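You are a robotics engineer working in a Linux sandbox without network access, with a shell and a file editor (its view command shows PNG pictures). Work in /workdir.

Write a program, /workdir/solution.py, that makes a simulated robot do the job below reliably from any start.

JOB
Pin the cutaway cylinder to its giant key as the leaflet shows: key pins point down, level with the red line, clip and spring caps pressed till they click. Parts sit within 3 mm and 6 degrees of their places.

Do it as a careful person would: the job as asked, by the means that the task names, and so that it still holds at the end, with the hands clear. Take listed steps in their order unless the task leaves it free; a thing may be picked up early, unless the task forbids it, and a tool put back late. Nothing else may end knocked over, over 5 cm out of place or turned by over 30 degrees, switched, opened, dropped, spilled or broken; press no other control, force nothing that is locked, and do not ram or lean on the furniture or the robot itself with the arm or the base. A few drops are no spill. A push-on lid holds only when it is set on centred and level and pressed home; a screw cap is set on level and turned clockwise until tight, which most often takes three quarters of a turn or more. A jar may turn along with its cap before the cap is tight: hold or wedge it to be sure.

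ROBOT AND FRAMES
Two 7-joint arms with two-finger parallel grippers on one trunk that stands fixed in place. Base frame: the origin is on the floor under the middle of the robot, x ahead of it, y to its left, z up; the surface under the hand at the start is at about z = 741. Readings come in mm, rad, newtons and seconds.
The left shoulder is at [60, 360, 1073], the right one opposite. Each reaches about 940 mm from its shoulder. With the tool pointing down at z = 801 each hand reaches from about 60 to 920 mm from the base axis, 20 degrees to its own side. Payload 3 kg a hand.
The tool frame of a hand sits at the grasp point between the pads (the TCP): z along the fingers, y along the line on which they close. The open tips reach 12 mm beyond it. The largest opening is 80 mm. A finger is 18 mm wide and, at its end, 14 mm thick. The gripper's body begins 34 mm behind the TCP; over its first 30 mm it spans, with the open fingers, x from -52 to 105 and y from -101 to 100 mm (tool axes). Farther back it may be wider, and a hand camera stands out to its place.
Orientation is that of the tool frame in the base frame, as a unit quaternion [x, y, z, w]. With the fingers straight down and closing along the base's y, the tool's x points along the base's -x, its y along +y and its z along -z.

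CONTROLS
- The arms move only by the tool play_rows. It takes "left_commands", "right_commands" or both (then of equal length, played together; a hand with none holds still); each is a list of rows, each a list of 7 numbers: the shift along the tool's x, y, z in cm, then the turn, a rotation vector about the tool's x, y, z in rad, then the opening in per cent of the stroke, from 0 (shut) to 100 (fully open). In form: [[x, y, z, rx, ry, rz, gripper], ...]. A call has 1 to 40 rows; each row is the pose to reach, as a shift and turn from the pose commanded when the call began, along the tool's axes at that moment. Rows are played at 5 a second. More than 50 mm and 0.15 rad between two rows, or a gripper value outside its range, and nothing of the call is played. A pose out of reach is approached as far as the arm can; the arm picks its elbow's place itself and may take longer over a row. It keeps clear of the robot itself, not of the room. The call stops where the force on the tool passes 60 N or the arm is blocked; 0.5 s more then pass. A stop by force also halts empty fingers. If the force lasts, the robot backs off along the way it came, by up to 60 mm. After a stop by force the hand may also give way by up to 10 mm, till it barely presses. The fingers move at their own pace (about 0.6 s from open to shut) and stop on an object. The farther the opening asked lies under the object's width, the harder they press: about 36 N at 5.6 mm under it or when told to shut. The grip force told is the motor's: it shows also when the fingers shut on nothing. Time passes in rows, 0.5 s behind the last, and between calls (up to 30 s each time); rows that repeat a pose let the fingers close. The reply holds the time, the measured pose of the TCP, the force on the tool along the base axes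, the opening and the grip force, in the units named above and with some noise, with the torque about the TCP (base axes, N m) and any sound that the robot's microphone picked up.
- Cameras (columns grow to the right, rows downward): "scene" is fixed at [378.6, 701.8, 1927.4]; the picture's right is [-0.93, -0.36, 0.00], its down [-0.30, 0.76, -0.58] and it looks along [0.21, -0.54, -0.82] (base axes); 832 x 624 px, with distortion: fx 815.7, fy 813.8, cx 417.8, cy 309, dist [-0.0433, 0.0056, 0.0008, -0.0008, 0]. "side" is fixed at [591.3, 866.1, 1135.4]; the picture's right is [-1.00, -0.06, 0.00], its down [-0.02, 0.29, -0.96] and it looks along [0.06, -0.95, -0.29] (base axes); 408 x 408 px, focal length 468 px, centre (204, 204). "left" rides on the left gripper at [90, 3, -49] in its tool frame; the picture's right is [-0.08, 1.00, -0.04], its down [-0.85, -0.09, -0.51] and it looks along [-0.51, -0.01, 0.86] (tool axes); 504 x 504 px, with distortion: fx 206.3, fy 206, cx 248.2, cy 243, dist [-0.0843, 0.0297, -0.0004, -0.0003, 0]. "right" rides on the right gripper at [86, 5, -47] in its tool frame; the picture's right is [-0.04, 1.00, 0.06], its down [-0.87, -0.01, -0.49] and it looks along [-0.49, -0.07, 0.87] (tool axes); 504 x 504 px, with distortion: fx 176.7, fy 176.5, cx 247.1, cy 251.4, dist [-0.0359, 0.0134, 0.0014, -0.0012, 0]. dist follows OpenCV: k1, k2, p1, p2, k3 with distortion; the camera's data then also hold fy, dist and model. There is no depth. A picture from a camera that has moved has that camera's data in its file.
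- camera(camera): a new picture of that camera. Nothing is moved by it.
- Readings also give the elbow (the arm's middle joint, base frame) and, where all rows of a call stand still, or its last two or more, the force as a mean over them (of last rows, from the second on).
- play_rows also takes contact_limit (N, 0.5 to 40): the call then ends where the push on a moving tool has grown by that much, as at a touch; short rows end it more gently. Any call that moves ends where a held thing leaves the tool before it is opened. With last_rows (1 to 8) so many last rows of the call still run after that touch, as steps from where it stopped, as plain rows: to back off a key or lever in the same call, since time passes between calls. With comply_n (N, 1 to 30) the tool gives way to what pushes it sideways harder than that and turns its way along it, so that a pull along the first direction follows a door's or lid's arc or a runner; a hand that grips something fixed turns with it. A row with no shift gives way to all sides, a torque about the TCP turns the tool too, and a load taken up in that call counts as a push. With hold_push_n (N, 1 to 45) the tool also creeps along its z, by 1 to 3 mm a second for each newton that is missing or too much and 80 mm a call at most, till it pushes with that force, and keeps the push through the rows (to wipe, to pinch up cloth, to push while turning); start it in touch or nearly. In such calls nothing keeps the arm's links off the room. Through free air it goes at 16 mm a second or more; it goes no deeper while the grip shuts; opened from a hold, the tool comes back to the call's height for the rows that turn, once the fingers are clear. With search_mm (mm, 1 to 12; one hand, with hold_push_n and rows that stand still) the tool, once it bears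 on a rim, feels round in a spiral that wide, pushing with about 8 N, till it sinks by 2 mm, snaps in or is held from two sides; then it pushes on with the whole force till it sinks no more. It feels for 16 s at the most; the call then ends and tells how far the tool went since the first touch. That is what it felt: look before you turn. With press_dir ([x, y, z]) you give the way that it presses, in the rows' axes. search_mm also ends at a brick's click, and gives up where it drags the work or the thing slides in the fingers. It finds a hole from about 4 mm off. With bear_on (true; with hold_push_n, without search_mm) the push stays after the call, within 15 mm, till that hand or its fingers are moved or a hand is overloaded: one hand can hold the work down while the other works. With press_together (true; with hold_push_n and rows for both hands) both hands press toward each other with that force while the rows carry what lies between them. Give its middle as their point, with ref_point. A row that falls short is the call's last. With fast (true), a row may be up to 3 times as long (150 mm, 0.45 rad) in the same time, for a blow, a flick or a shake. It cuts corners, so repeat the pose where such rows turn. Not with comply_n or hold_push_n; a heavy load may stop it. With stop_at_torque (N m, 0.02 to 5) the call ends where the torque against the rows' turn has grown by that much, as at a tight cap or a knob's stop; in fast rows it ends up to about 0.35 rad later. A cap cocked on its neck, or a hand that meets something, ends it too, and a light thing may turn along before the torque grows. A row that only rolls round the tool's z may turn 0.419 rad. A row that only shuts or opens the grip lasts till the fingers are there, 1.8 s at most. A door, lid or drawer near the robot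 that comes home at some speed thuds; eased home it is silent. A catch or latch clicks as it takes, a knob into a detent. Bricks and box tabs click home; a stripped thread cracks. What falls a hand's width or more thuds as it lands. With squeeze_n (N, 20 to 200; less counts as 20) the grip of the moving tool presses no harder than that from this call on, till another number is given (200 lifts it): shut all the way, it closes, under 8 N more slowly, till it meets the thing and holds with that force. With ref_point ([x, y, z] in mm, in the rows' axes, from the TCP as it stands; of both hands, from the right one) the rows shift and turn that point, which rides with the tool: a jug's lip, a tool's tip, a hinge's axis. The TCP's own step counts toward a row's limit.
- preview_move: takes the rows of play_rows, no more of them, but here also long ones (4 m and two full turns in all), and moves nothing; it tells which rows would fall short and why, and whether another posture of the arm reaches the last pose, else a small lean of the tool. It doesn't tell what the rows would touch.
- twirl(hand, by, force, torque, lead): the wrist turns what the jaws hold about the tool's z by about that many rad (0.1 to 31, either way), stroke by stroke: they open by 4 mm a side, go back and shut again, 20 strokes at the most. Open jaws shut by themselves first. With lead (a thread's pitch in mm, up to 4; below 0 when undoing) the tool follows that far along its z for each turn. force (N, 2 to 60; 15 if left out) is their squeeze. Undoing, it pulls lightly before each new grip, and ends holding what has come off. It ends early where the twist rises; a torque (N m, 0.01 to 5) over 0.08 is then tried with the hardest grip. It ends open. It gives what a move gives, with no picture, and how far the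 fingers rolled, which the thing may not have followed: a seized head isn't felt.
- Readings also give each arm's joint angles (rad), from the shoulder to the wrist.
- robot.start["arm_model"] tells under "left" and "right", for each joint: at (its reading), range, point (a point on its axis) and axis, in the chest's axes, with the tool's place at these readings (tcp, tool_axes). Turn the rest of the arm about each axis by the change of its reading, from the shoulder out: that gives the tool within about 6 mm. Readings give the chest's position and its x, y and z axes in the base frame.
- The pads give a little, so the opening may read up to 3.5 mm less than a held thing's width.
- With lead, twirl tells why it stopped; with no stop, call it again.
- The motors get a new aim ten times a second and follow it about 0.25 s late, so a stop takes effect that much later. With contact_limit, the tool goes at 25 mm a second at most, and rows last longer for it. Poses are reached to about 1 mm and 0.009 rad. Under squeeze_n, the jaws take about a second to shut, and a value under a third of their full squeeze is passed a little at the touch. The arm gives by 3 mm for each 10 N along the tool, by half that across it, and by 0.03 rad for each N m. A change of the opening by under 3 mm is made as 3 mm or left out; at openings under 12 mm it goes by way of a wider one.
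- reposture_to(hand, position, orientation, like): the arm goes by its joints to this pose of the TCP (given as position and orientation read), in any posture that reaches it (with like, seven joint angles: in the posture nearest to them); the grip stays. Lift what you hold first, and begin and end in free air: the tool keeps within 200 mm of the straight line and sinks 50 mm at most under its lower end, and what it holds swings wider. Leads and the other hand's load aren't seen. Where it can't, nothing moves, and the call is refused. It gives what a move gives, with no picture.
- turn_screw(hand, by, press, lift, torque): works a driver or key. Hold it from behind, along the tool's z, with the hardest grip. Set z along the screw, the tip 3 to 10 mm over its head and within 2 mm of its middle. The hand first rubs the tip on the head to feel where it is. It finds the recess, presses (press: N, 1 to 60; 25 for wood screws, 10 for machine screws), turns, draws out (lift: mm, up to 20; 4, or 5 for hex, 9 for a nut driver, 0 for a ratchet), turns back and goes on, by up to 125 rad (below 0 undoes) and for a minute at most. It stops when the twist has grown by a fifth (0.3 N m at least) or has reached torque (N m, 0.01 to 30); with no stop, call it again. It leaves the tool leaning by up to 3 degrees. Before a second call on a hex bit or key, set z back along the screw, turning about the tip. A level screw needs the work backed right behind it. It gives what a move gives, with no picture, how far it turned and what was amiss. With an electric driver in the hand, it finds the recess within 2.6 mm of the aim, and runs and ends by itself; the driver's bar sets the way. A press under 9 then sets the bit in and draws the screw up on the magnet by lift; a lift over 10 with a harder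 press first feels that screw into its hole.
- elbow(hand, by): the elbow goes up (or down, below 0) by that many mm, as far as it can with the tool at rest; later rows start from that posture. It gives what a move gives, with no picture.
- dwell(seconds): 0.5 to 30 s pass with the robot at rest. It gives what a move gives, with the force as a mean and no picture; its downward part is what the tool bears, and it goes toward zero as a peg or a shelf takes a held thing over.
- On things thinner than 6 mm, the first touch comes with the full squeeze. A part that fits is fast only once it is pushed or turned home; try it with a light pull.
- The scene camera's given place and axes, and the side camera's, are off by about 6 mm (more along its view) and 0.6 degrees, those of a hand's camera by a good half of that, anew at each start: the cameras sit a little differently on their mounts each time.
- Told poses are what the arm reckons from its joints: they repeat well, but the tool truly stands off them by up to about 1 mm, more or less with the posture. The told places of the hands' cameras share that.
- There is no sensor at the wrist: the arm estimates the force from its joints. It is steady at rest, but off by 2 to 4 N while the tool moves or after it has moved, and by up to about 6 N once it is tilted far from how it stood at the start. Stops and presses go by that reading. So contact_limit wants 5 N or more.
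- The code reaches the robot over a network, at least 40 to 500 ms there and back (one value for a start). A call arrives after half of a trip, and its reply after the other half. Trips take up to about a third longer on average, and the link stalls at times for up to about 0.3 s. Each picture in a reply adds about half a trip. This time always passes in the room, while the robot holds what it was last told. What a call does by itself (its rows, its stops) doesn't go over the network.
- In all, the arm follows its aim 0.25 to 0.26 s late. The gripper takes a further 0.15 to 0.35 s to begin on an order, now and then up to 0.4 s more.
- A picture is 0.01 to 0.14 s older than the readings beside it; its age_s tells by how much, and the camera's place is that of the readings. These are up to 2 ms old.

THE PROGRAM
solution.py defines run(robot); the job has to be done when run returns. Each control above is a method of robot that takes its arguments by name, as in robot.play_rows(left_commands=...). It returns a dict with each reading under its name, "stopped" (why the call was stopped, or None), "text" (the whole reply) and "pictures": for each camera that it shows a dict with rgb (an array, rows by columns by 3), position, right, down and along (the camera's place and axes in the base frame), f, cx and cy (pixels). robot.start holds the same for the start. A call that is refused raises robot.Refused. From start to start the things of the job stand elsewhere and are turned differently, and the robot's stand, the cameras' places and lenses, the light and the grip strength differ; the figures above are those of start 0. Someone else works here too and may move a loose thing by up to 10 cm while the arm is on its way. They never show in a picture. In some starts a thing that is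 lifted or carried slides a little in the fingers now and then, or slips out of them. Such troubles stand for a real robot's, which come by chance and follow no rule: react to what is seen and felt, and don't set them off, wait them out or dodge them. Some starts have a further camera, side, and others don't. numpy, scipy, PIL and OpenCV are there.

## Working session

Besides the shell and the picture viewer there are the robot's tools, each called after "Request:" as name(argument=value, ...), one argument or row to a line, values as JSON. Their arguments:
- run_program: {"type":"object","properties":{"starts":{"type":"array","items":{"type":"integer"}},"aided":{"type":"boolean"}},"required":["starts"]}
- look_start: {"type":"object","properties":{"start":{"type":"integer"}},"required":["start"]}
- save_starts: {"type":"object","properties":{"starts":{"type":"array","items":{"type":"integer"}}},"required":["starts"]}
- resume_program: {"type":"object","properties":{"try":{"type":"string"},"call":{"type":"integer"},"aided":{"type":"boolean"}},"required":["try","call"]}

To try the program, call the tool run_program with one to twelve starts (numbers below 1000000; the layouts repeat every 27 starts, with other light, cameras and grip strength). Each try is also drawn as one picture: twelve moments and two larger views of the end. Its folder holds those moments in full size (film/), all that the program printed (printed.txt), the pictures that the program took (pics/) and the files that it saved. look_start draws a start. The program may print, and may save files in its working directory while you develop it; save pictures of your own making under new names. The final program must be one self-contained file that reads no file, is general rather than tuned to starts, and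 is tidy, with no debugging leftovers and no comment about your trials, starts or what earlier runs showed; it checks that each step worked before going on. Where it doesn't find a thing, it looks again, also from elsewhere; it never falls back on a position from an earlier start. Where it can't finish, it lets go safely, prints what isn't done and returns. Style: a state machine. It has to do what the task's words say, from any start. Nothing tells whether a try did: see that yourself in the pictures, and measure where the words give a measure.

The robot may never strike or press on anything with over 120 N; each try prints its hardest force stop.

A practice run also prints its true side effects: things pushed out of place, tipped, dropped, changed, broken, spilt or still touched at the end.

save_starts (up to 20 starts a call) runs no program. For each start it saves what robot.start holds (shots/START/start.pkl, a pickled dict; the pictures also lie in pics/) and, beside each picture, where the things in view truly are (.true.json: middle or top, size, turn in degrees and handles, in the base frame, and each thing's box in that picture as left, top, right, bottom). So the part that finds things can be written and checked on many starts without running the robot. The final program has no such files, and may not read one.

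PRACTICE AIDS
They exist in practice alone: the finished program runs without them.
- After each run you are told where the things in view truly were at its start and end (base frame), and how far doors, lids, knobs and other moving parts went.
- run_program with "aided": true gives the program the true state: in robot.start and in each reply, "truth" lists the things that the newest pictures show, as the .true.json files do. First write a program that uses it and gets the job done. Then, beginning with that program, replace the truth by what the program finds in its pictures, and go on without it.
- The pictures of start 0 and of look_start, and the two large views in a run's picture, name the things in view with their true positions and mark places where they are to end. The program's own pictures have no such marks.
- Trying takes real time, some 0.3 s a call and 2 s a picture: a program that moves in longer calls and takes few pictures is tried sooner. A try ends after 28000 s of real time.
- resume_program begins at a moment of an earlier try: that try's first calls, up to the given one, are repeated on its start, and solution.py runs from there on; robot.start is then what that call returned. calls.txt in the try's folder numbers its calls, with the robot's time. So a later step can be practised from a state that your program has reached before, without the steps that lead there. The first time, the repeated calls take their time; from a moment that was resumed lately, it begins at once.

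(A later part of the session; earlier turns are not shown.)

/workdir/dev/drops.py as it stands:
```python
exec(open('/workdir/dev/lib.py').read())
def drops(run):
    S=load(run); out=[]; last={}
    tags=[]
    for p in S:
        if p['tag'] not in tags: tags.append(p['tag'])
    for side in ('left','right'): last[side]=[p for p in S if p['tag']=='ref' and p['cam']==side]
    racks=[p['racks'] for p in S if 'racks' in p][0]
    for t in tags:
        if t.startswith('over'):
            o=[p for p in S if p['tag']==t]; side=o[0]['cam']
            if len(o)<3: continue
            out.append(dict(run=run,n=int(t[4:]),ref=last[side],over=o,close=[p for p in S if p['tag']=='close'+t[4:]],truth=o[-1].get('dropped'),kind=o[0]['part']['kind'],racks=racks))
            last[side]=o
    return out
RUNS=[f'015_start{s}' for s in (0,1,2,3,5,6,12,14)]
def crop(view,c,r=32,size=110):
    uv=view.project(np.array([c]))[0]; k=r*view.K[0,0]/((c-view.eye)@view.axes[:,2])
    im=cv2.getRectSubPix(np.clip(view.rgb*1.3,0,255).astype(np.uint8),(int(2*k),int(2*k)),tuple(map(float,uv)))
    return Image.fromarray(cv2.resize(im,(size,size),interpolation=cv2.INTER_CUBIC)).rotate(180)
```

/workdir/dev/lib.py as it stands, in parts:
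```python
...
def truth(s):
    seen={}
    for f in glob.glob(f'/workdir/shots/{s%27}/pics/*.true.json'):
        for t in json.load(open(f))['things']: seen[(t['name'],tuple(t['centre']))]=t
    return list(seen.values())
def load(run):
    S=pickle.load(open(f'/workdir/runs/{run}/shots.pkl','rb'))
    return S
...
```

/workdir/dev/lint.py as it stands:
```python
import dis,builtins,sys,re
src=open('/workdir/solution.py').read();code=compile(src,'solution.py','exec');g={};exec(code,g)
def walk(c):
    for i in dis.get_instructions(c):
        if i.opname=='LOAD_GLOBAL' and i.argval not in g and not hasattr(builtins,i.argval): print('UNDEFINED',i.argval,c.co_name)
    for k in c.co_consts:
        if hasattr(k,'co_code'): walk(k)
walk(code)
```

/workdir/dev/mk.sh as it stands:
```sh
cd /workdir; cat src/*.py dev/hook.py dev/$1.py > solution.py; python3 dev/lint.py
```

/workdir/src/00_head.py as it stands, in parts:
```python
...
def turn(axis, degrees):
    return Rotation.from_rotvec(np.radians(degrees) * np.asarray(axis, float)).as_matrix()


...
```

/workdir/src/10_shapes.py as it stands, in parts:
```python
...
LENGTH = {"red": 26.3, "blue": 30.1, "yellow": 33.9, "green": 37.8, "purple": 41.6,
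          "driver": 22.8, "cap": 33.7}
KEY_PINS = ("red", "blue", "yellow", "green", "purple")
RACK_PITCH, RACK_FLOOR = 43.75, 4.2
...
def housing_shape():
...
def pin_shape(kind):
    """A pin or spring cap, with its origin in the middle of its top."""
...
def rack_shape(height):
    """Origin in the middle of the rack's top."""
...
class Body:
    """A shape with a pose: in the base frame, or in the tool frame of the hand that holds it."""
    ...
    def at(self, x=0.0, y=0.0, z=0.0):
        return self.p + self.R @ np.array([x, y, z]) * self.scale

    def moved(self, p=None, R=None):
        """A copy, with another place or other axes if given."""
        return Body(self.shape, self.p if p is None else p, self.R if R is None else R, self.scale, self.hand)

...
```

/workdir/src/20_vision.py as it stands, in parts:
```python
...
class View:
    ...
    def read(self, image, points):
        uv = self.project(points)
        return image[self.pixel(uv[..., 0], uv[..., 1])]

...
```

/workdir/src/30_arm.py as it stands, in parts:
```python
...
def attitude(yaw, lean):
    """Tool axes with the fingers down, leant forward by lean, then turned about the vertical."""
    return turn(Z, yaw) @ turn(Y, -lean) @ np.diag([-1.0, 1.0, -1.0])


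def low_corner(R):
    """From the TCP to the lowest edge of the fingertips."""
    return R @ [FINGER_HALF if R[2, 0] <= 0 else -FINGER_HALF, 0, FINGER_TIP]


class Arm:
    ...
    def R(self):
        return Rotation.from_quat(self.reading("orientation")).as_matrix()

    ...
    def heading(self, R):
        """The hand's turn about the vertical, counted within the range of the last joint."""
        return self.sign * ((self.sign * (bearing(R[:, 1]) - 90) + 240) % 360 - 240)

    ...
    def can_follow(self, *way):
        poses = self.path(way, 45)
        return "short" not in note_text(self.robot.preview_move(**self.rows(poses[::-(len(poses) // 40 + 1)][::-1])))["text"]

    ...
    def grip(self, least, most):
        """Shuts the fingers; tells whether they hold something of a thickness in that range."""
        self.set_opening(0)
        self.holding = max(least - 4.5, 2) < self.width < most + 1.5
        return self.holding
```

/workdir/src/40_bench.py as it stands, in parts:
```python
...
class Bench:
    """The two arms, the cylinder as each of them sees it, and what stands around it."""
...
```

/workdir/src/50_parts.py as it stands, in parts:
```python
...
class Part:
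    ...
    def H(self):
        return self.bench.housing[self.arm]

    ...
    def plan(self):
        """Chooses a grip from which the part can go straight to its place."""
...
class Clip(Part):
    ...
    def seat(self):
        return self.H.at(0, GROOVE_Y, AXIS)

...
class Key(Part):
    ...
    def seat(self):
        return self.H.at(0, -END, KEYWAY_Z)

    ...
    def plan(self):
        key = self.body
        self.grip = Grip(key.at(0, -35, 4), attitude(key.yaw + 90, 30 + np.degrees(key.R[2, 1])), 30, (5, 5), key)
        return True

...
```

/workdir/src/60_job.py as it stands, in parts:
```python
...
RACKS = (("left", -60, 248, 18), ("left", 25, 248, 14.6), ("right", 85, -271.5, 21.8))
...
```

```bash
cd /workdir && cat > dev/e8.py <<'E'
def main(robot):
    b=Bench(robot); a=b.left
    for p,yaw,lean in (((600,20,800),-165,-45),((1100,20,800),0,0),((600,20,800),115,0),((520,-240,1130),0,0)):
        print(a.can_follow((np.array(p,float),attitude(yaw,lean))))
E
sh dev/mk.sh e8
cat > dev/t6.py <<'E'
exec(open('/workdir/dev/drops.py').read())
note=lambda l,v:v
Arm.can_follow=lambda self,*w:True
def bench_for(st):
    class Rb: start=pickle.load(open(f'/workdir/shots/{st}/start.pkl','rb'))
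    b=Bench(Rb); T=truth(st); key=[t for t in T if t['name']=='giant key'][0]
    sc=key['size'][0]/199.6; R=turn(Z,key['yaw']+90); o=np.array(key['centre'])-R@[-80,-314+44*sc,35.6*sc]
    for a in b.arms.values(): b.housing[a]=Body(housing_shape(),o,R,sc)
    rng=np.random.default_rng(st); kinds=rng.permutation([*KEY_PINS,*['driver','cap']*5]).reshape(3,5)
    for (side,x,y,h),row in zip(RACKS,kinds):
        rack=Body(rack_shape(h),o+R@[x,y,h*sc],R,sc); b.fixtures.append(rack)
        for i,k in enumerate(row):
            b.parts.append((Cap if k=='cap' else Pin)(b,k,b.arms[side],Body(pin_shape(k),rack.at(0,(i-2)*RACK_PITCH,RACK_FLOOR-h+LENGTH[k]),R,sc),rack))
    c,k=Clip(b),Key(b); b.parts+=[c,k]
    for q in (c,k): q.body=q.body.moved(q.seat())
    return b
def desc(q): g=q.grip; return f"{q.arm.heading(g.R)-q.H.yaw:.0f}/{np.degrees(np.arcsin(-g.R[2,0])):.0f}"
if __name__=='__main__':
  for st in range(27):
    b=bench_for(st); o=[]; t=time.time()
    for q in b.parts[:15]:
        q.bore=-50*q.arm.sign
        o.append(desc(q)+f"/{(q.body.p-q.grip.p-low_corner(q.grip.R))[2]:.0f}"+'*'*(q.grip.opening<q.thickness+8) if q.plan() else 'NONE')
    print(st,int(b.housing[b.left].p[0]),' '.join(o))
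  print(time.time()-t)
E
python3 dev/t6.py
```

```text
0 744 -13/3/14 0/3/9 0/3/14 0/3/12 -13/3/9 35/3/14 -35/3/12 -35/3/12 0/3/12 0/3/12 0/9/12 0/9/5 0/9/5 0/9/12 0/9/12
1 774 0/21/14 0/19/13 -35/19/9 0/19/13 0/19/13 -50/19/15 35/19/12 0/19/13 -13/19/11 0/19/12 0/9/15 0/9/5 0/9/5 0/9/12 0/9/15
2 746 0/9/9 -35/9/9 0/9/12 -35/9/9 0/9/15 35/9/10 0/9/12 0/9/12 -35/9/12 0/9/12 0/3/5 35/3/14 0/3/14 35/13/12 0/3/12
3 781 0/19/9 13/19/9 0/23/13 0/37/16 0/19/9 -70/19/11 0/23/13 0/21/14 0/19/15 -35/19/12 0/15/12 0/15/12 0/15/5 0/37/16 0/15/12
4 749 0/3/12 0/3/13 0/3/12 0/3/9 0/3/14 35/3/12 -35/3/12 0/3/12 -35/3/12 0/3/12 0/37/16 -13/37/16 -13/17/5 0/17/5 0/17/13
5 774 0/17/9 0/37/16 0/17/9 13/35/15 0/19/13 -50/17/12 0/19/13 0/17/15 0/19/15 -13/19/13 0/11/12 0/11/8 0/11/5 0/11/5 0/11/12
6 769 0/17/13 0/17/13 0/17/13 -35/17/8 0/17/13 -50/19/15 -35/19/15 0/17/12 -35/17/12 0/17/15 0/7/8 0/7/5 0/7/5 0/7/12 0/7/12
7 754 0/3/14 0/3/12 0/3/12 0/3/12 -13/3/13 35/3/12 0/3/9 -35/3/12 0/3/14 -35/3/12 0/13/12 0/13/15 0/13/5 0/13/5 0/13/5
8 752 -35/3/9 0/3/14 0/3/12 -13/3/9 0/3/9 35/3/12 -13/3/13 -35/3/12 0/3/12 0/3/12 0/17/5 0/17/13 0/17/5 0/37/16 0/19/15
9 747 -13/3/9 0/3/9 0/3/14 0/3/12 0/3/12 35/3/12 0/3/12 0/3/14 -35/3/12 0/3/12 0/17/13 0/17/5 0/37/16 0/17/8 0/17/12
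10 752 0/15/14 -35/13/9 0/15/12 -35/13/9 0/37/16 -50/15/12 0/13/15 0/13/15 -35/13/12 0/15/12 0/3/5 0/3/12 0/3/8 0/3/5 0/3/12
11 773 0/11/15 0/11/12 0/11/12 -35/11/9 0/11/14 -50/11/12 -35/11/12 -35/11/12 0/11/15 -35/11/12 0/37/16 0/17/13 0/17/5 0/17/9 0/17/13
12 767 0/37/16 -13/25/13 -13/35/15 -35/23/9 0/25/13 -60/23/12 -60/23/12 -70/25/12 0/29/11 -35/25/12 0/3/14 0/3/14 0/3/12 0/3/12 0/3/12
13 752 0/9/12 0/9/14 0/9/15 0/9/9 0/9/10 -50/9/15 -35/9/12 -35/9/12 -35/9/12 0/9/15 0/5/12 0/5/12 0/5/5 0/5/5 0/5/12
14 747 0/11/12 -35/11/9 0/11/12 -35/11/9 0/11/9 -50/11/15 -35/11/13 0/11/15 -35/11/12 0/11/10 0/3/12 0/3/12 0/3/13 0/3/14 0/3/5
15 751 0/5/12 0/5/14 0/5/10 0/5/12 -35/5/9 -60/5/12 -35/5/12 0/5/12 0/5/14 0/5/12 35/9/12 0/9/15 0/9/5 0/9/5 0/9/13
16 772 0/25/13 0/25/13 -13/35/12 13/21/9 0/37/16 -50/23/13 -60/21/12 -60/21/12 0/25/13 -35/21/12 0/7/14 0/7/5 0/7/12 0/7/12 0/7/14
17 772 0/21/13 0/21/13 -35/19/9 0/37/16 -13/19/9 -50/19/12 0/21/13 0/21/14 13/19/11 0/21/13 0/9/12 0/9/15 0/9/5 0/9/5 0/9/15
18 773 0/35/16 -35/15/9 0/15/12 -13/15/9 0/15/9 -50/15/10 0/15/12 0/15/12 -35/15/12 0/15/15 0/13/5 0/13/12 0/13/5 0/13/12 0/13/15
19 767 -35/21/13 0/37/16 -35/21/8 0/21/13 -13/21/8 -50/21/15 -60/21/12 -50/21/11 0/21/13 -35/21/12 0/5/12 35/5/12 0/5/14 -13/11/5 0/5/12
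20 772 0/9/12 -35/9/9 0/9/12 -35/9/9 0/9/15 -50/9/12 -13/9/10 -35/9/12 0/9/12 0/9/15 0/19/15 0/19/12 0/19/5 0/19/5 0/21/13
21 748 0/5/14 -35/5/12 -35/5/9 0/5/9 0/5/10 -60/5/13 0/5/12 -35/5/12 0/5/12 -35/5/12 0/7/12 0/7/12 0/7/14 0/7/12 0/7/14
22 758 0/37/16 0/15/9 -35/15/9 0/17/13 0/17/13 -50/17/14 35/15/12 0/17/13 0/15/15 0/15/12 0/3/12 0/3/12 0/3/8 0/3/14 0/3/5
23 751 0/37/16 0/17/13 -13/15/8 13/15/8 0/17/13 -50/15/12 0/17/13 -35/15/12 0/15/15 0/17/13 0/3/5 0/3/12 0/3/8 0/3/12* 0/3/14
24 759 0/15/10 13/15/14 0/15/12 -35/15/12 0/37/16 -50/15/12 35/15/12 0/15/15 0/17/15 -13/15/12 0/5/5 0/5/5 0/5/5 0/5/12 0/5/12
25 743 -0/3/12 -35/3/9 -0/3/14 -35/3/9 -0/3/12 35/3/12 -0/3/9 -0/3/14 -0/3/13 -0/3/12 -0/17/5 -0/19/13 -0/19/13 13/19/13 -0/37/16
26 747 -35/3/9 0/3/12 0/3/12 0/3/12 0/3/12 35/3/14 0/3/12 0/3/12 0/3/9 0/3/14 0/13/12 0/13/5 0/13/13 0/13/5 0/15/15
2.386340618133545
```

Request:
run_program(
  starts=[0],
  aided=true,
)

```text
start 0: the program ran to its end; ended at 0 s after 4 calls; force stops 0; side effects: none; picture: runs/016_start0/film.png
truly, at the start (base frame, mm): giant key middle [660.0, -253.0, 776.0], turned -91.0 degrees; red key pin middle [693.0, 307.0, 758.0], turned -91.0 degrees; driver pin middle [826.0, -216.0, 756.0], turned -91.0 degrees; green key pin middle [694.0, 351.0, 763.0], turned -91.0 degrees; driver pin middle [775.0, 175.0, 756.0], turned -91.0 degrees; blue key pin middle [777.0, 262.0, 760.0], turned -91.0 degrees; driver pin middle [827.0, -173.0, 756.0], turned -91.0 degrees; purple key pin middle [692.0, 264.0, 765.0], turned -91.0 degrees; driver pin middle [776.0, 218.0, 756.0], turned -91.0 degrees; yellow key pin middle [824.0, -303.0, 762.0], turned -91.0 degrees; driver pin middle [825.0, -260.0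, 756.0], turned -91.0 degrees; spring cap middle [690.0, 177.0, 761.0], turned -91.0 degrees; spring cap middle [779.0, 349.0, 761.0], turned -91.0 degrees; spring cap middle [778.0, 305.0, 761.0], turned -91.0 degrees; spring cap middle [691.0, 220.0, 761.0], turned -91.0 degrees; spring cap middle [823.0, -347.0, 761.0], turned -91.0 degrees
truly, at the end (base frame, mm): giant key middle [660.0, -253.0, 776.0], turned -91.0 degrees; red key pin middle [693.0, 307.0, 758.0], turned -91.0 degrees; driver pin middle [826.0, -216.0, 756.0], turned -91.0 degrees; green key pin middle [694.0, 351.0, 763.0], turned -91.0 degrees; driver pin middle [775.0, 175.0, 756.0], turned -91.0 degrees; blue key pin middle [777.0, 262.0, 760.0], turned -91.0 degrees; driver pin middle [827.0, -173.0, 756.0], turned -91.0 degrees; purple key pin middle [692.0, 264.0, 765.0], turned -91.0 degrees; driver pin middle [776.0, 218.0, 756.0], turned -91.0 degrees; yellow key pin middle [824.0, -303.0, 762.0], turned -91.0 degrees; driver pin middle [825.0, -260.0, 756.0], turned -91.0 degrees; spring cap middle [690.0, 177.0, 761.0], turned -91.0 degrees; spring cap middle [779.0, 349.0, 761.0], turned -91.0 degrees; spring cap middle [778.0, 305.0, 761.0], turned -91.0 degrees; spring cap middle [691.0, 220.0, 761.0], turned -91.0 degrees; spring cap middle [823.0, -347.0, 761.0], turned -91.0 degrees
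```

```bash
cd /workdir && cut -c1-700 runs/016_start0/log.txt
```

```text
  preview {'stopped': None, 'text': 'every row is in reach', 'every row is in reach': '', 'truth': [{'name': 'giant key', 'centre': [660.0, -253.0, 776.0], 'size': [199.0, 5.0, 54.0], 'yaw': -91.0, 'tilt': 0, 'foot_top_z': [749.0, 803.0]}, {'name': 'red key pin', 'centre': [693.0, 307.0, 758.0], 'size': [13.0, 13.0, 26.0], 'yaw': -91.0, 'tilt': 0, 'foot_top_z': [745.0, 771.0]}, {'name': 'driver pin', 'centre': [826.0, -216.0, 756.0], 'size': [13.0, 13.0, 23.0], 'yaw': -91.0, 'tilt': 0, 'foot_top_z': [745.0, 767.0]}, {'name': 'green key pin', 'centre': [694.0, 351.0, 763.0], 'size': [13.0, 13.0, 38.0], 'yaw': -91.0, 'tilt': 0, 'foot_top_z': [745.0, 782.0]}, {'name': 'driver pin', 'centre': [7
True
  preview {'stopped': None, 'text': 'left hand would fall short: row 8, 9, 10, 11, 12, 13, 14, 15 (row 8: the arm is stretched; short by 16.0 mm and 0.0 rad; no clear posture reaches the last pose from here)', 'left hand would fall short': 'row 8, 9, 10, 11, 12, 13, 14, 15 (row 8: the arm is stretched; short by 16.0 mm and 0.0 rad; no clear posture reaches the last pose from here)', 'truth': [{'name': 'giant key', 'centre': [660.0, -253.0, 776.0], 'size': [199.0, 5.0, 54.0], 'yaw': -91.0, 'tilt': 0, 'foot_top_z': [749.0, 803.0]}, {'name': 'red key pin', 'centre': [693.0, 307.0, 758.0], 'size': [13.0, 13.0, 26.0], 'yaw': -91.0, 'tilt': 0, 'foot_top_z': [745.0, 771.0]}, {'name': 'driver pin', 
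False
  preview {'stopped': None, 'text': 'every row is in reach', 'every row is in reach': '', 'truth': [{'name': 'giant key', 'centre': [660.0, -253.0, 776.0], 'size': [199.0, 5.0, 54.0], 'yaw': -91.0, 'tilt': 0, 'foot_top_z': [749.0, 803.0]}, {'name': 'red key pin', 'centre': [693.0, 307.0, 758.0], 'size': [13.0, 13.0, 26.0], 'yaw': -91.0, 'tilt': 0, 'foot_top_z': [745.0, 771.0]}, {'name': 'driver pin', 'centre': [826.0, -216.0, 756.0], 'size': [13.0, 13.0, 23.0], 'yaw': -91.0, 'tilt': 0, 'foot_top_z': [745.0, 767.0]}, {'name': 'green key pin', 'centre': [694.0, 351.0, 763.0], 'size': [13.0, 13.0, 38.0], 'yaw': -91.0, 'tilt': 0, 'foot_top_z': [745.0, 782.0]}, {'name': 'driver pin', 'centre': [7
True
  preview {'stopped': None, 'text': 'left hand would fall short: row 9, 10, 11 (row 9: the arm would meet the other arm; short by 41.0 mm and 0.0 rad; no clear posture reaches the last pose from here)', 'left hand would fall short': 'row 9, 10, 11 (row 9: the arm would meet the other arm; short by 41.0 mm and 0.0 rad; no clear posture reaches the last pose from here)', 'truth': [{'name': 'giant key', 'centre': [660.0, -253.0, 776.0], 'size': [199.0, 5.0, 54.0], 'yaw': -91.0, 'tilt': 0, 'foot_top_z': [749.0, 803.0]}, {'name': 'red key pin', 'centre': [693.0, 307.0, 758.0], 'size': [13.0, 13.0, 26.0], 'yaw': -91.0, 'tilt': 0, 'foot_top_z': [745.0, 771.0]}, {'name': 'driver pin', 'centre': [826
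False
```

```bash
cd /workdir && ls && ls dev src runs | head -150 && wc -l src/*.py && cat dev/mk.sh dev/hook.py dev/full.py dev/ed.py
```

```text
__pycache__
dev
pics
runs
shots
solution.py
src
src_v1
start0
v
dev:
base.py
brief.sh
drops.py
e1.py
e2.py
e3.py
e4.py
e5.py
e6.py
e7.py
e8.py
ed.py
full.py
geo.py
hook.py
lib.py
lint.py
mk.sh
mont.py
odd.sh
stats.py
t1.py
t2.py
t3.py
t4.py
t5.py
t6.py
t_slide.py

runs:
003_start3
004_start0
005_start12
005_start4
006_start0
006_start1
006_start2
007_start0
007_start14
007_start19
007_start6
008_start12
009_start0
010_start0
011_start3
011_start5
012_start3
012_start5
013_start3
014_start100
014_start101
014_start102
014_start103
014_start104
014_start105
014_start106
014_start107
015_start0
015_start1
015_start12
015_start14
015_start2
015_start3
015_start5
015_start6
016_start0

src:
00_head.py
10_shapes.py
20_vision.py
30_arm.py
40_bench.py
50_parts.py
60_job.py
   47 src/00_head.py
  318 src/10_shapes.py
  273 src/20_vision.py
  160 src/30_arm.py
  132 src/40_bench.py
  528 src/50_parts.py
  114 src/60_job.py
 1572 total
cd /workdir; cat src/*.py dev/hook.py dev/$1.py > solution.py; python3 dev/lint.py


import pickle
np.set_printoptions(precision=2, suppress=True, linewidth=200, legacy='1.25')
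SHOTS = []
JOB = []
CALLS = [0]
STATE = ['']
def note_text(r):
    print('  preview', {k: v for k, v in r.items() if k != 'pictures'}); CALLS[0] += 1; return r
def _fmt(v):
    if isinstance(v, (tuple, list)): return ' '.join(_fmt(x) for x in v)
    if isinstance(v, (float, np.floating)): return f'{v:.2f}'
    if isinstance(v, np.ndarray): return '[' + ' '.join(f'{x:.2f}' for x in v.ravel()) + ']'
    return str(v)
def note(label, value):
    print(label, _fmt(value)); return value
def note_state(job, state, action):
    JOB[:] = [job]
    if state == 'locate': print('=====', job.part.name, job.part.arm.side, getattr(job.part, 'bore', ''), 'call', CALLS[0], 'shot', len(SHOTS))
    if state in ('seek', 'gather', 'lay_down', 'review'): print('STATE', state, 'call', CALLS[0], 'shot', len(SHOTS))
    STATE[0] = state
    try: r = action()
    except Exception as e:
        print(type(e).__name__.upper(), state, e, 'call', CALLS[0]); raise
    if not r and state != 'choose': print('FAILED', state, 'call', CALLS[0], 'shot', len(SHOTS))
    return r
_look = Bench.look
def _look2(self, arm):
    import sys
    v = _look(self, arm); CALLS[0] += 1
    f = sys._getframe(1); names = []
    while f and len(names) < 3:
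        names.append(f.f_code.co_name); f = f.f_back
    part = JOB[0].part if JOB else None
    info = None
    if part is not None:
        info = dict(name=part.name, kind=getattr(part, 'kind', part.name), side=part.arm.side, bore=getattr(part, 'bore', None), body=(part.body.p.copy(), part.body.R.copy()),
                    held=part.held and (part.held.p.copy(), part.held.R.copy()))
    SHOTS.append({**v.picture, 'cam': arm.side, 'tools': v.tools, 'mount': arm.mount.copy(), 'tag': '/'.join(names), 'part': info,
                  'parts': [(getattr(q, 'kind', q.name), q.body.p.copy(), q.body.R.copy()) for q in self.parts if q is not part],
                  'H': {a.side: (h.p.copy(), h.R.copy(), h.scale) for a, h in self.housing.items()}})
    print('  shot', len(SHOTS) - 1, arm.side)
    return v
Bench.look = _look2
_play = Arm.play
def _play2(self, poses, **o):
    goal = poses[-1]
    try:
        return _play(self, poses, **o)
    finally:
        r = self.readings; CALLS[0] += (len(poses) + 23) // 24
        extra = [l for l in r['text'].split('\n') if not l.startswith(('left_', 'right_', 'chest', 'clock', 'left joints', 'right joints', 'truth', 'stops so far'))]
        extra = [l.replace("the force on the tool changed by as much as was asked; the commanded pose now lies on the row's line, as far along as the tool got", 'TOUCH') for l in extra]
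        H = JOB[0].bench.housing.get(self) if JOB else None; loc = (self.p - H.p) @ H.R if H else self.p
        print(f"  [{r['clock']}] {self.side[0]} at", _fmt(loc), 'err', _fmt(self.p - goal[0]), _fmt(np.degrees(rotvec(self.R @ goal[1].T))), 'f', self.force, 'w', self.width, o.get('contact_limit', ''), *extra)
        odd = [l for l in extra if 'TOUCH' not in l and l != 'heard: snap']
        if odd or (not o and np.linalg.norm(self.p - goal[0]) > 3): print('ODD', self.side, _fmt(loc), _fmt(self.p - goal[0]), *odd)
Arm.play = _play2
def run(robot):
    import contextlib
    try:
        with open('log.txt', 'w', buffering=1) as f, contextlib.redirect_stdout(f):
            main(robot)
    finally:
        pickle.dump(SHOTS, open('shots.pkl', 'wb'))
def main(robot):
    Job(robot).run()
def sub(f,a,b):
    s=open(f).read(); assert s.count(a)==1,(f,a,s.count(a)); open(f,'w').write(s.replace(a,b))
def cut(f,a,b,new):
    s=open(f).read(); assert s.count(a)==1,(f,a,s.count(a)); i=s.index(a); j=s.index(b,i+1) if b else len(s); open(f,'w').write(s[:i]+new+s[j:])
HEAD,SH,VI,AR,JO='src/00_head.py','src/10_shapes.py','src/20_vision.py','src/30_arm.py','src/40_job.py'
```

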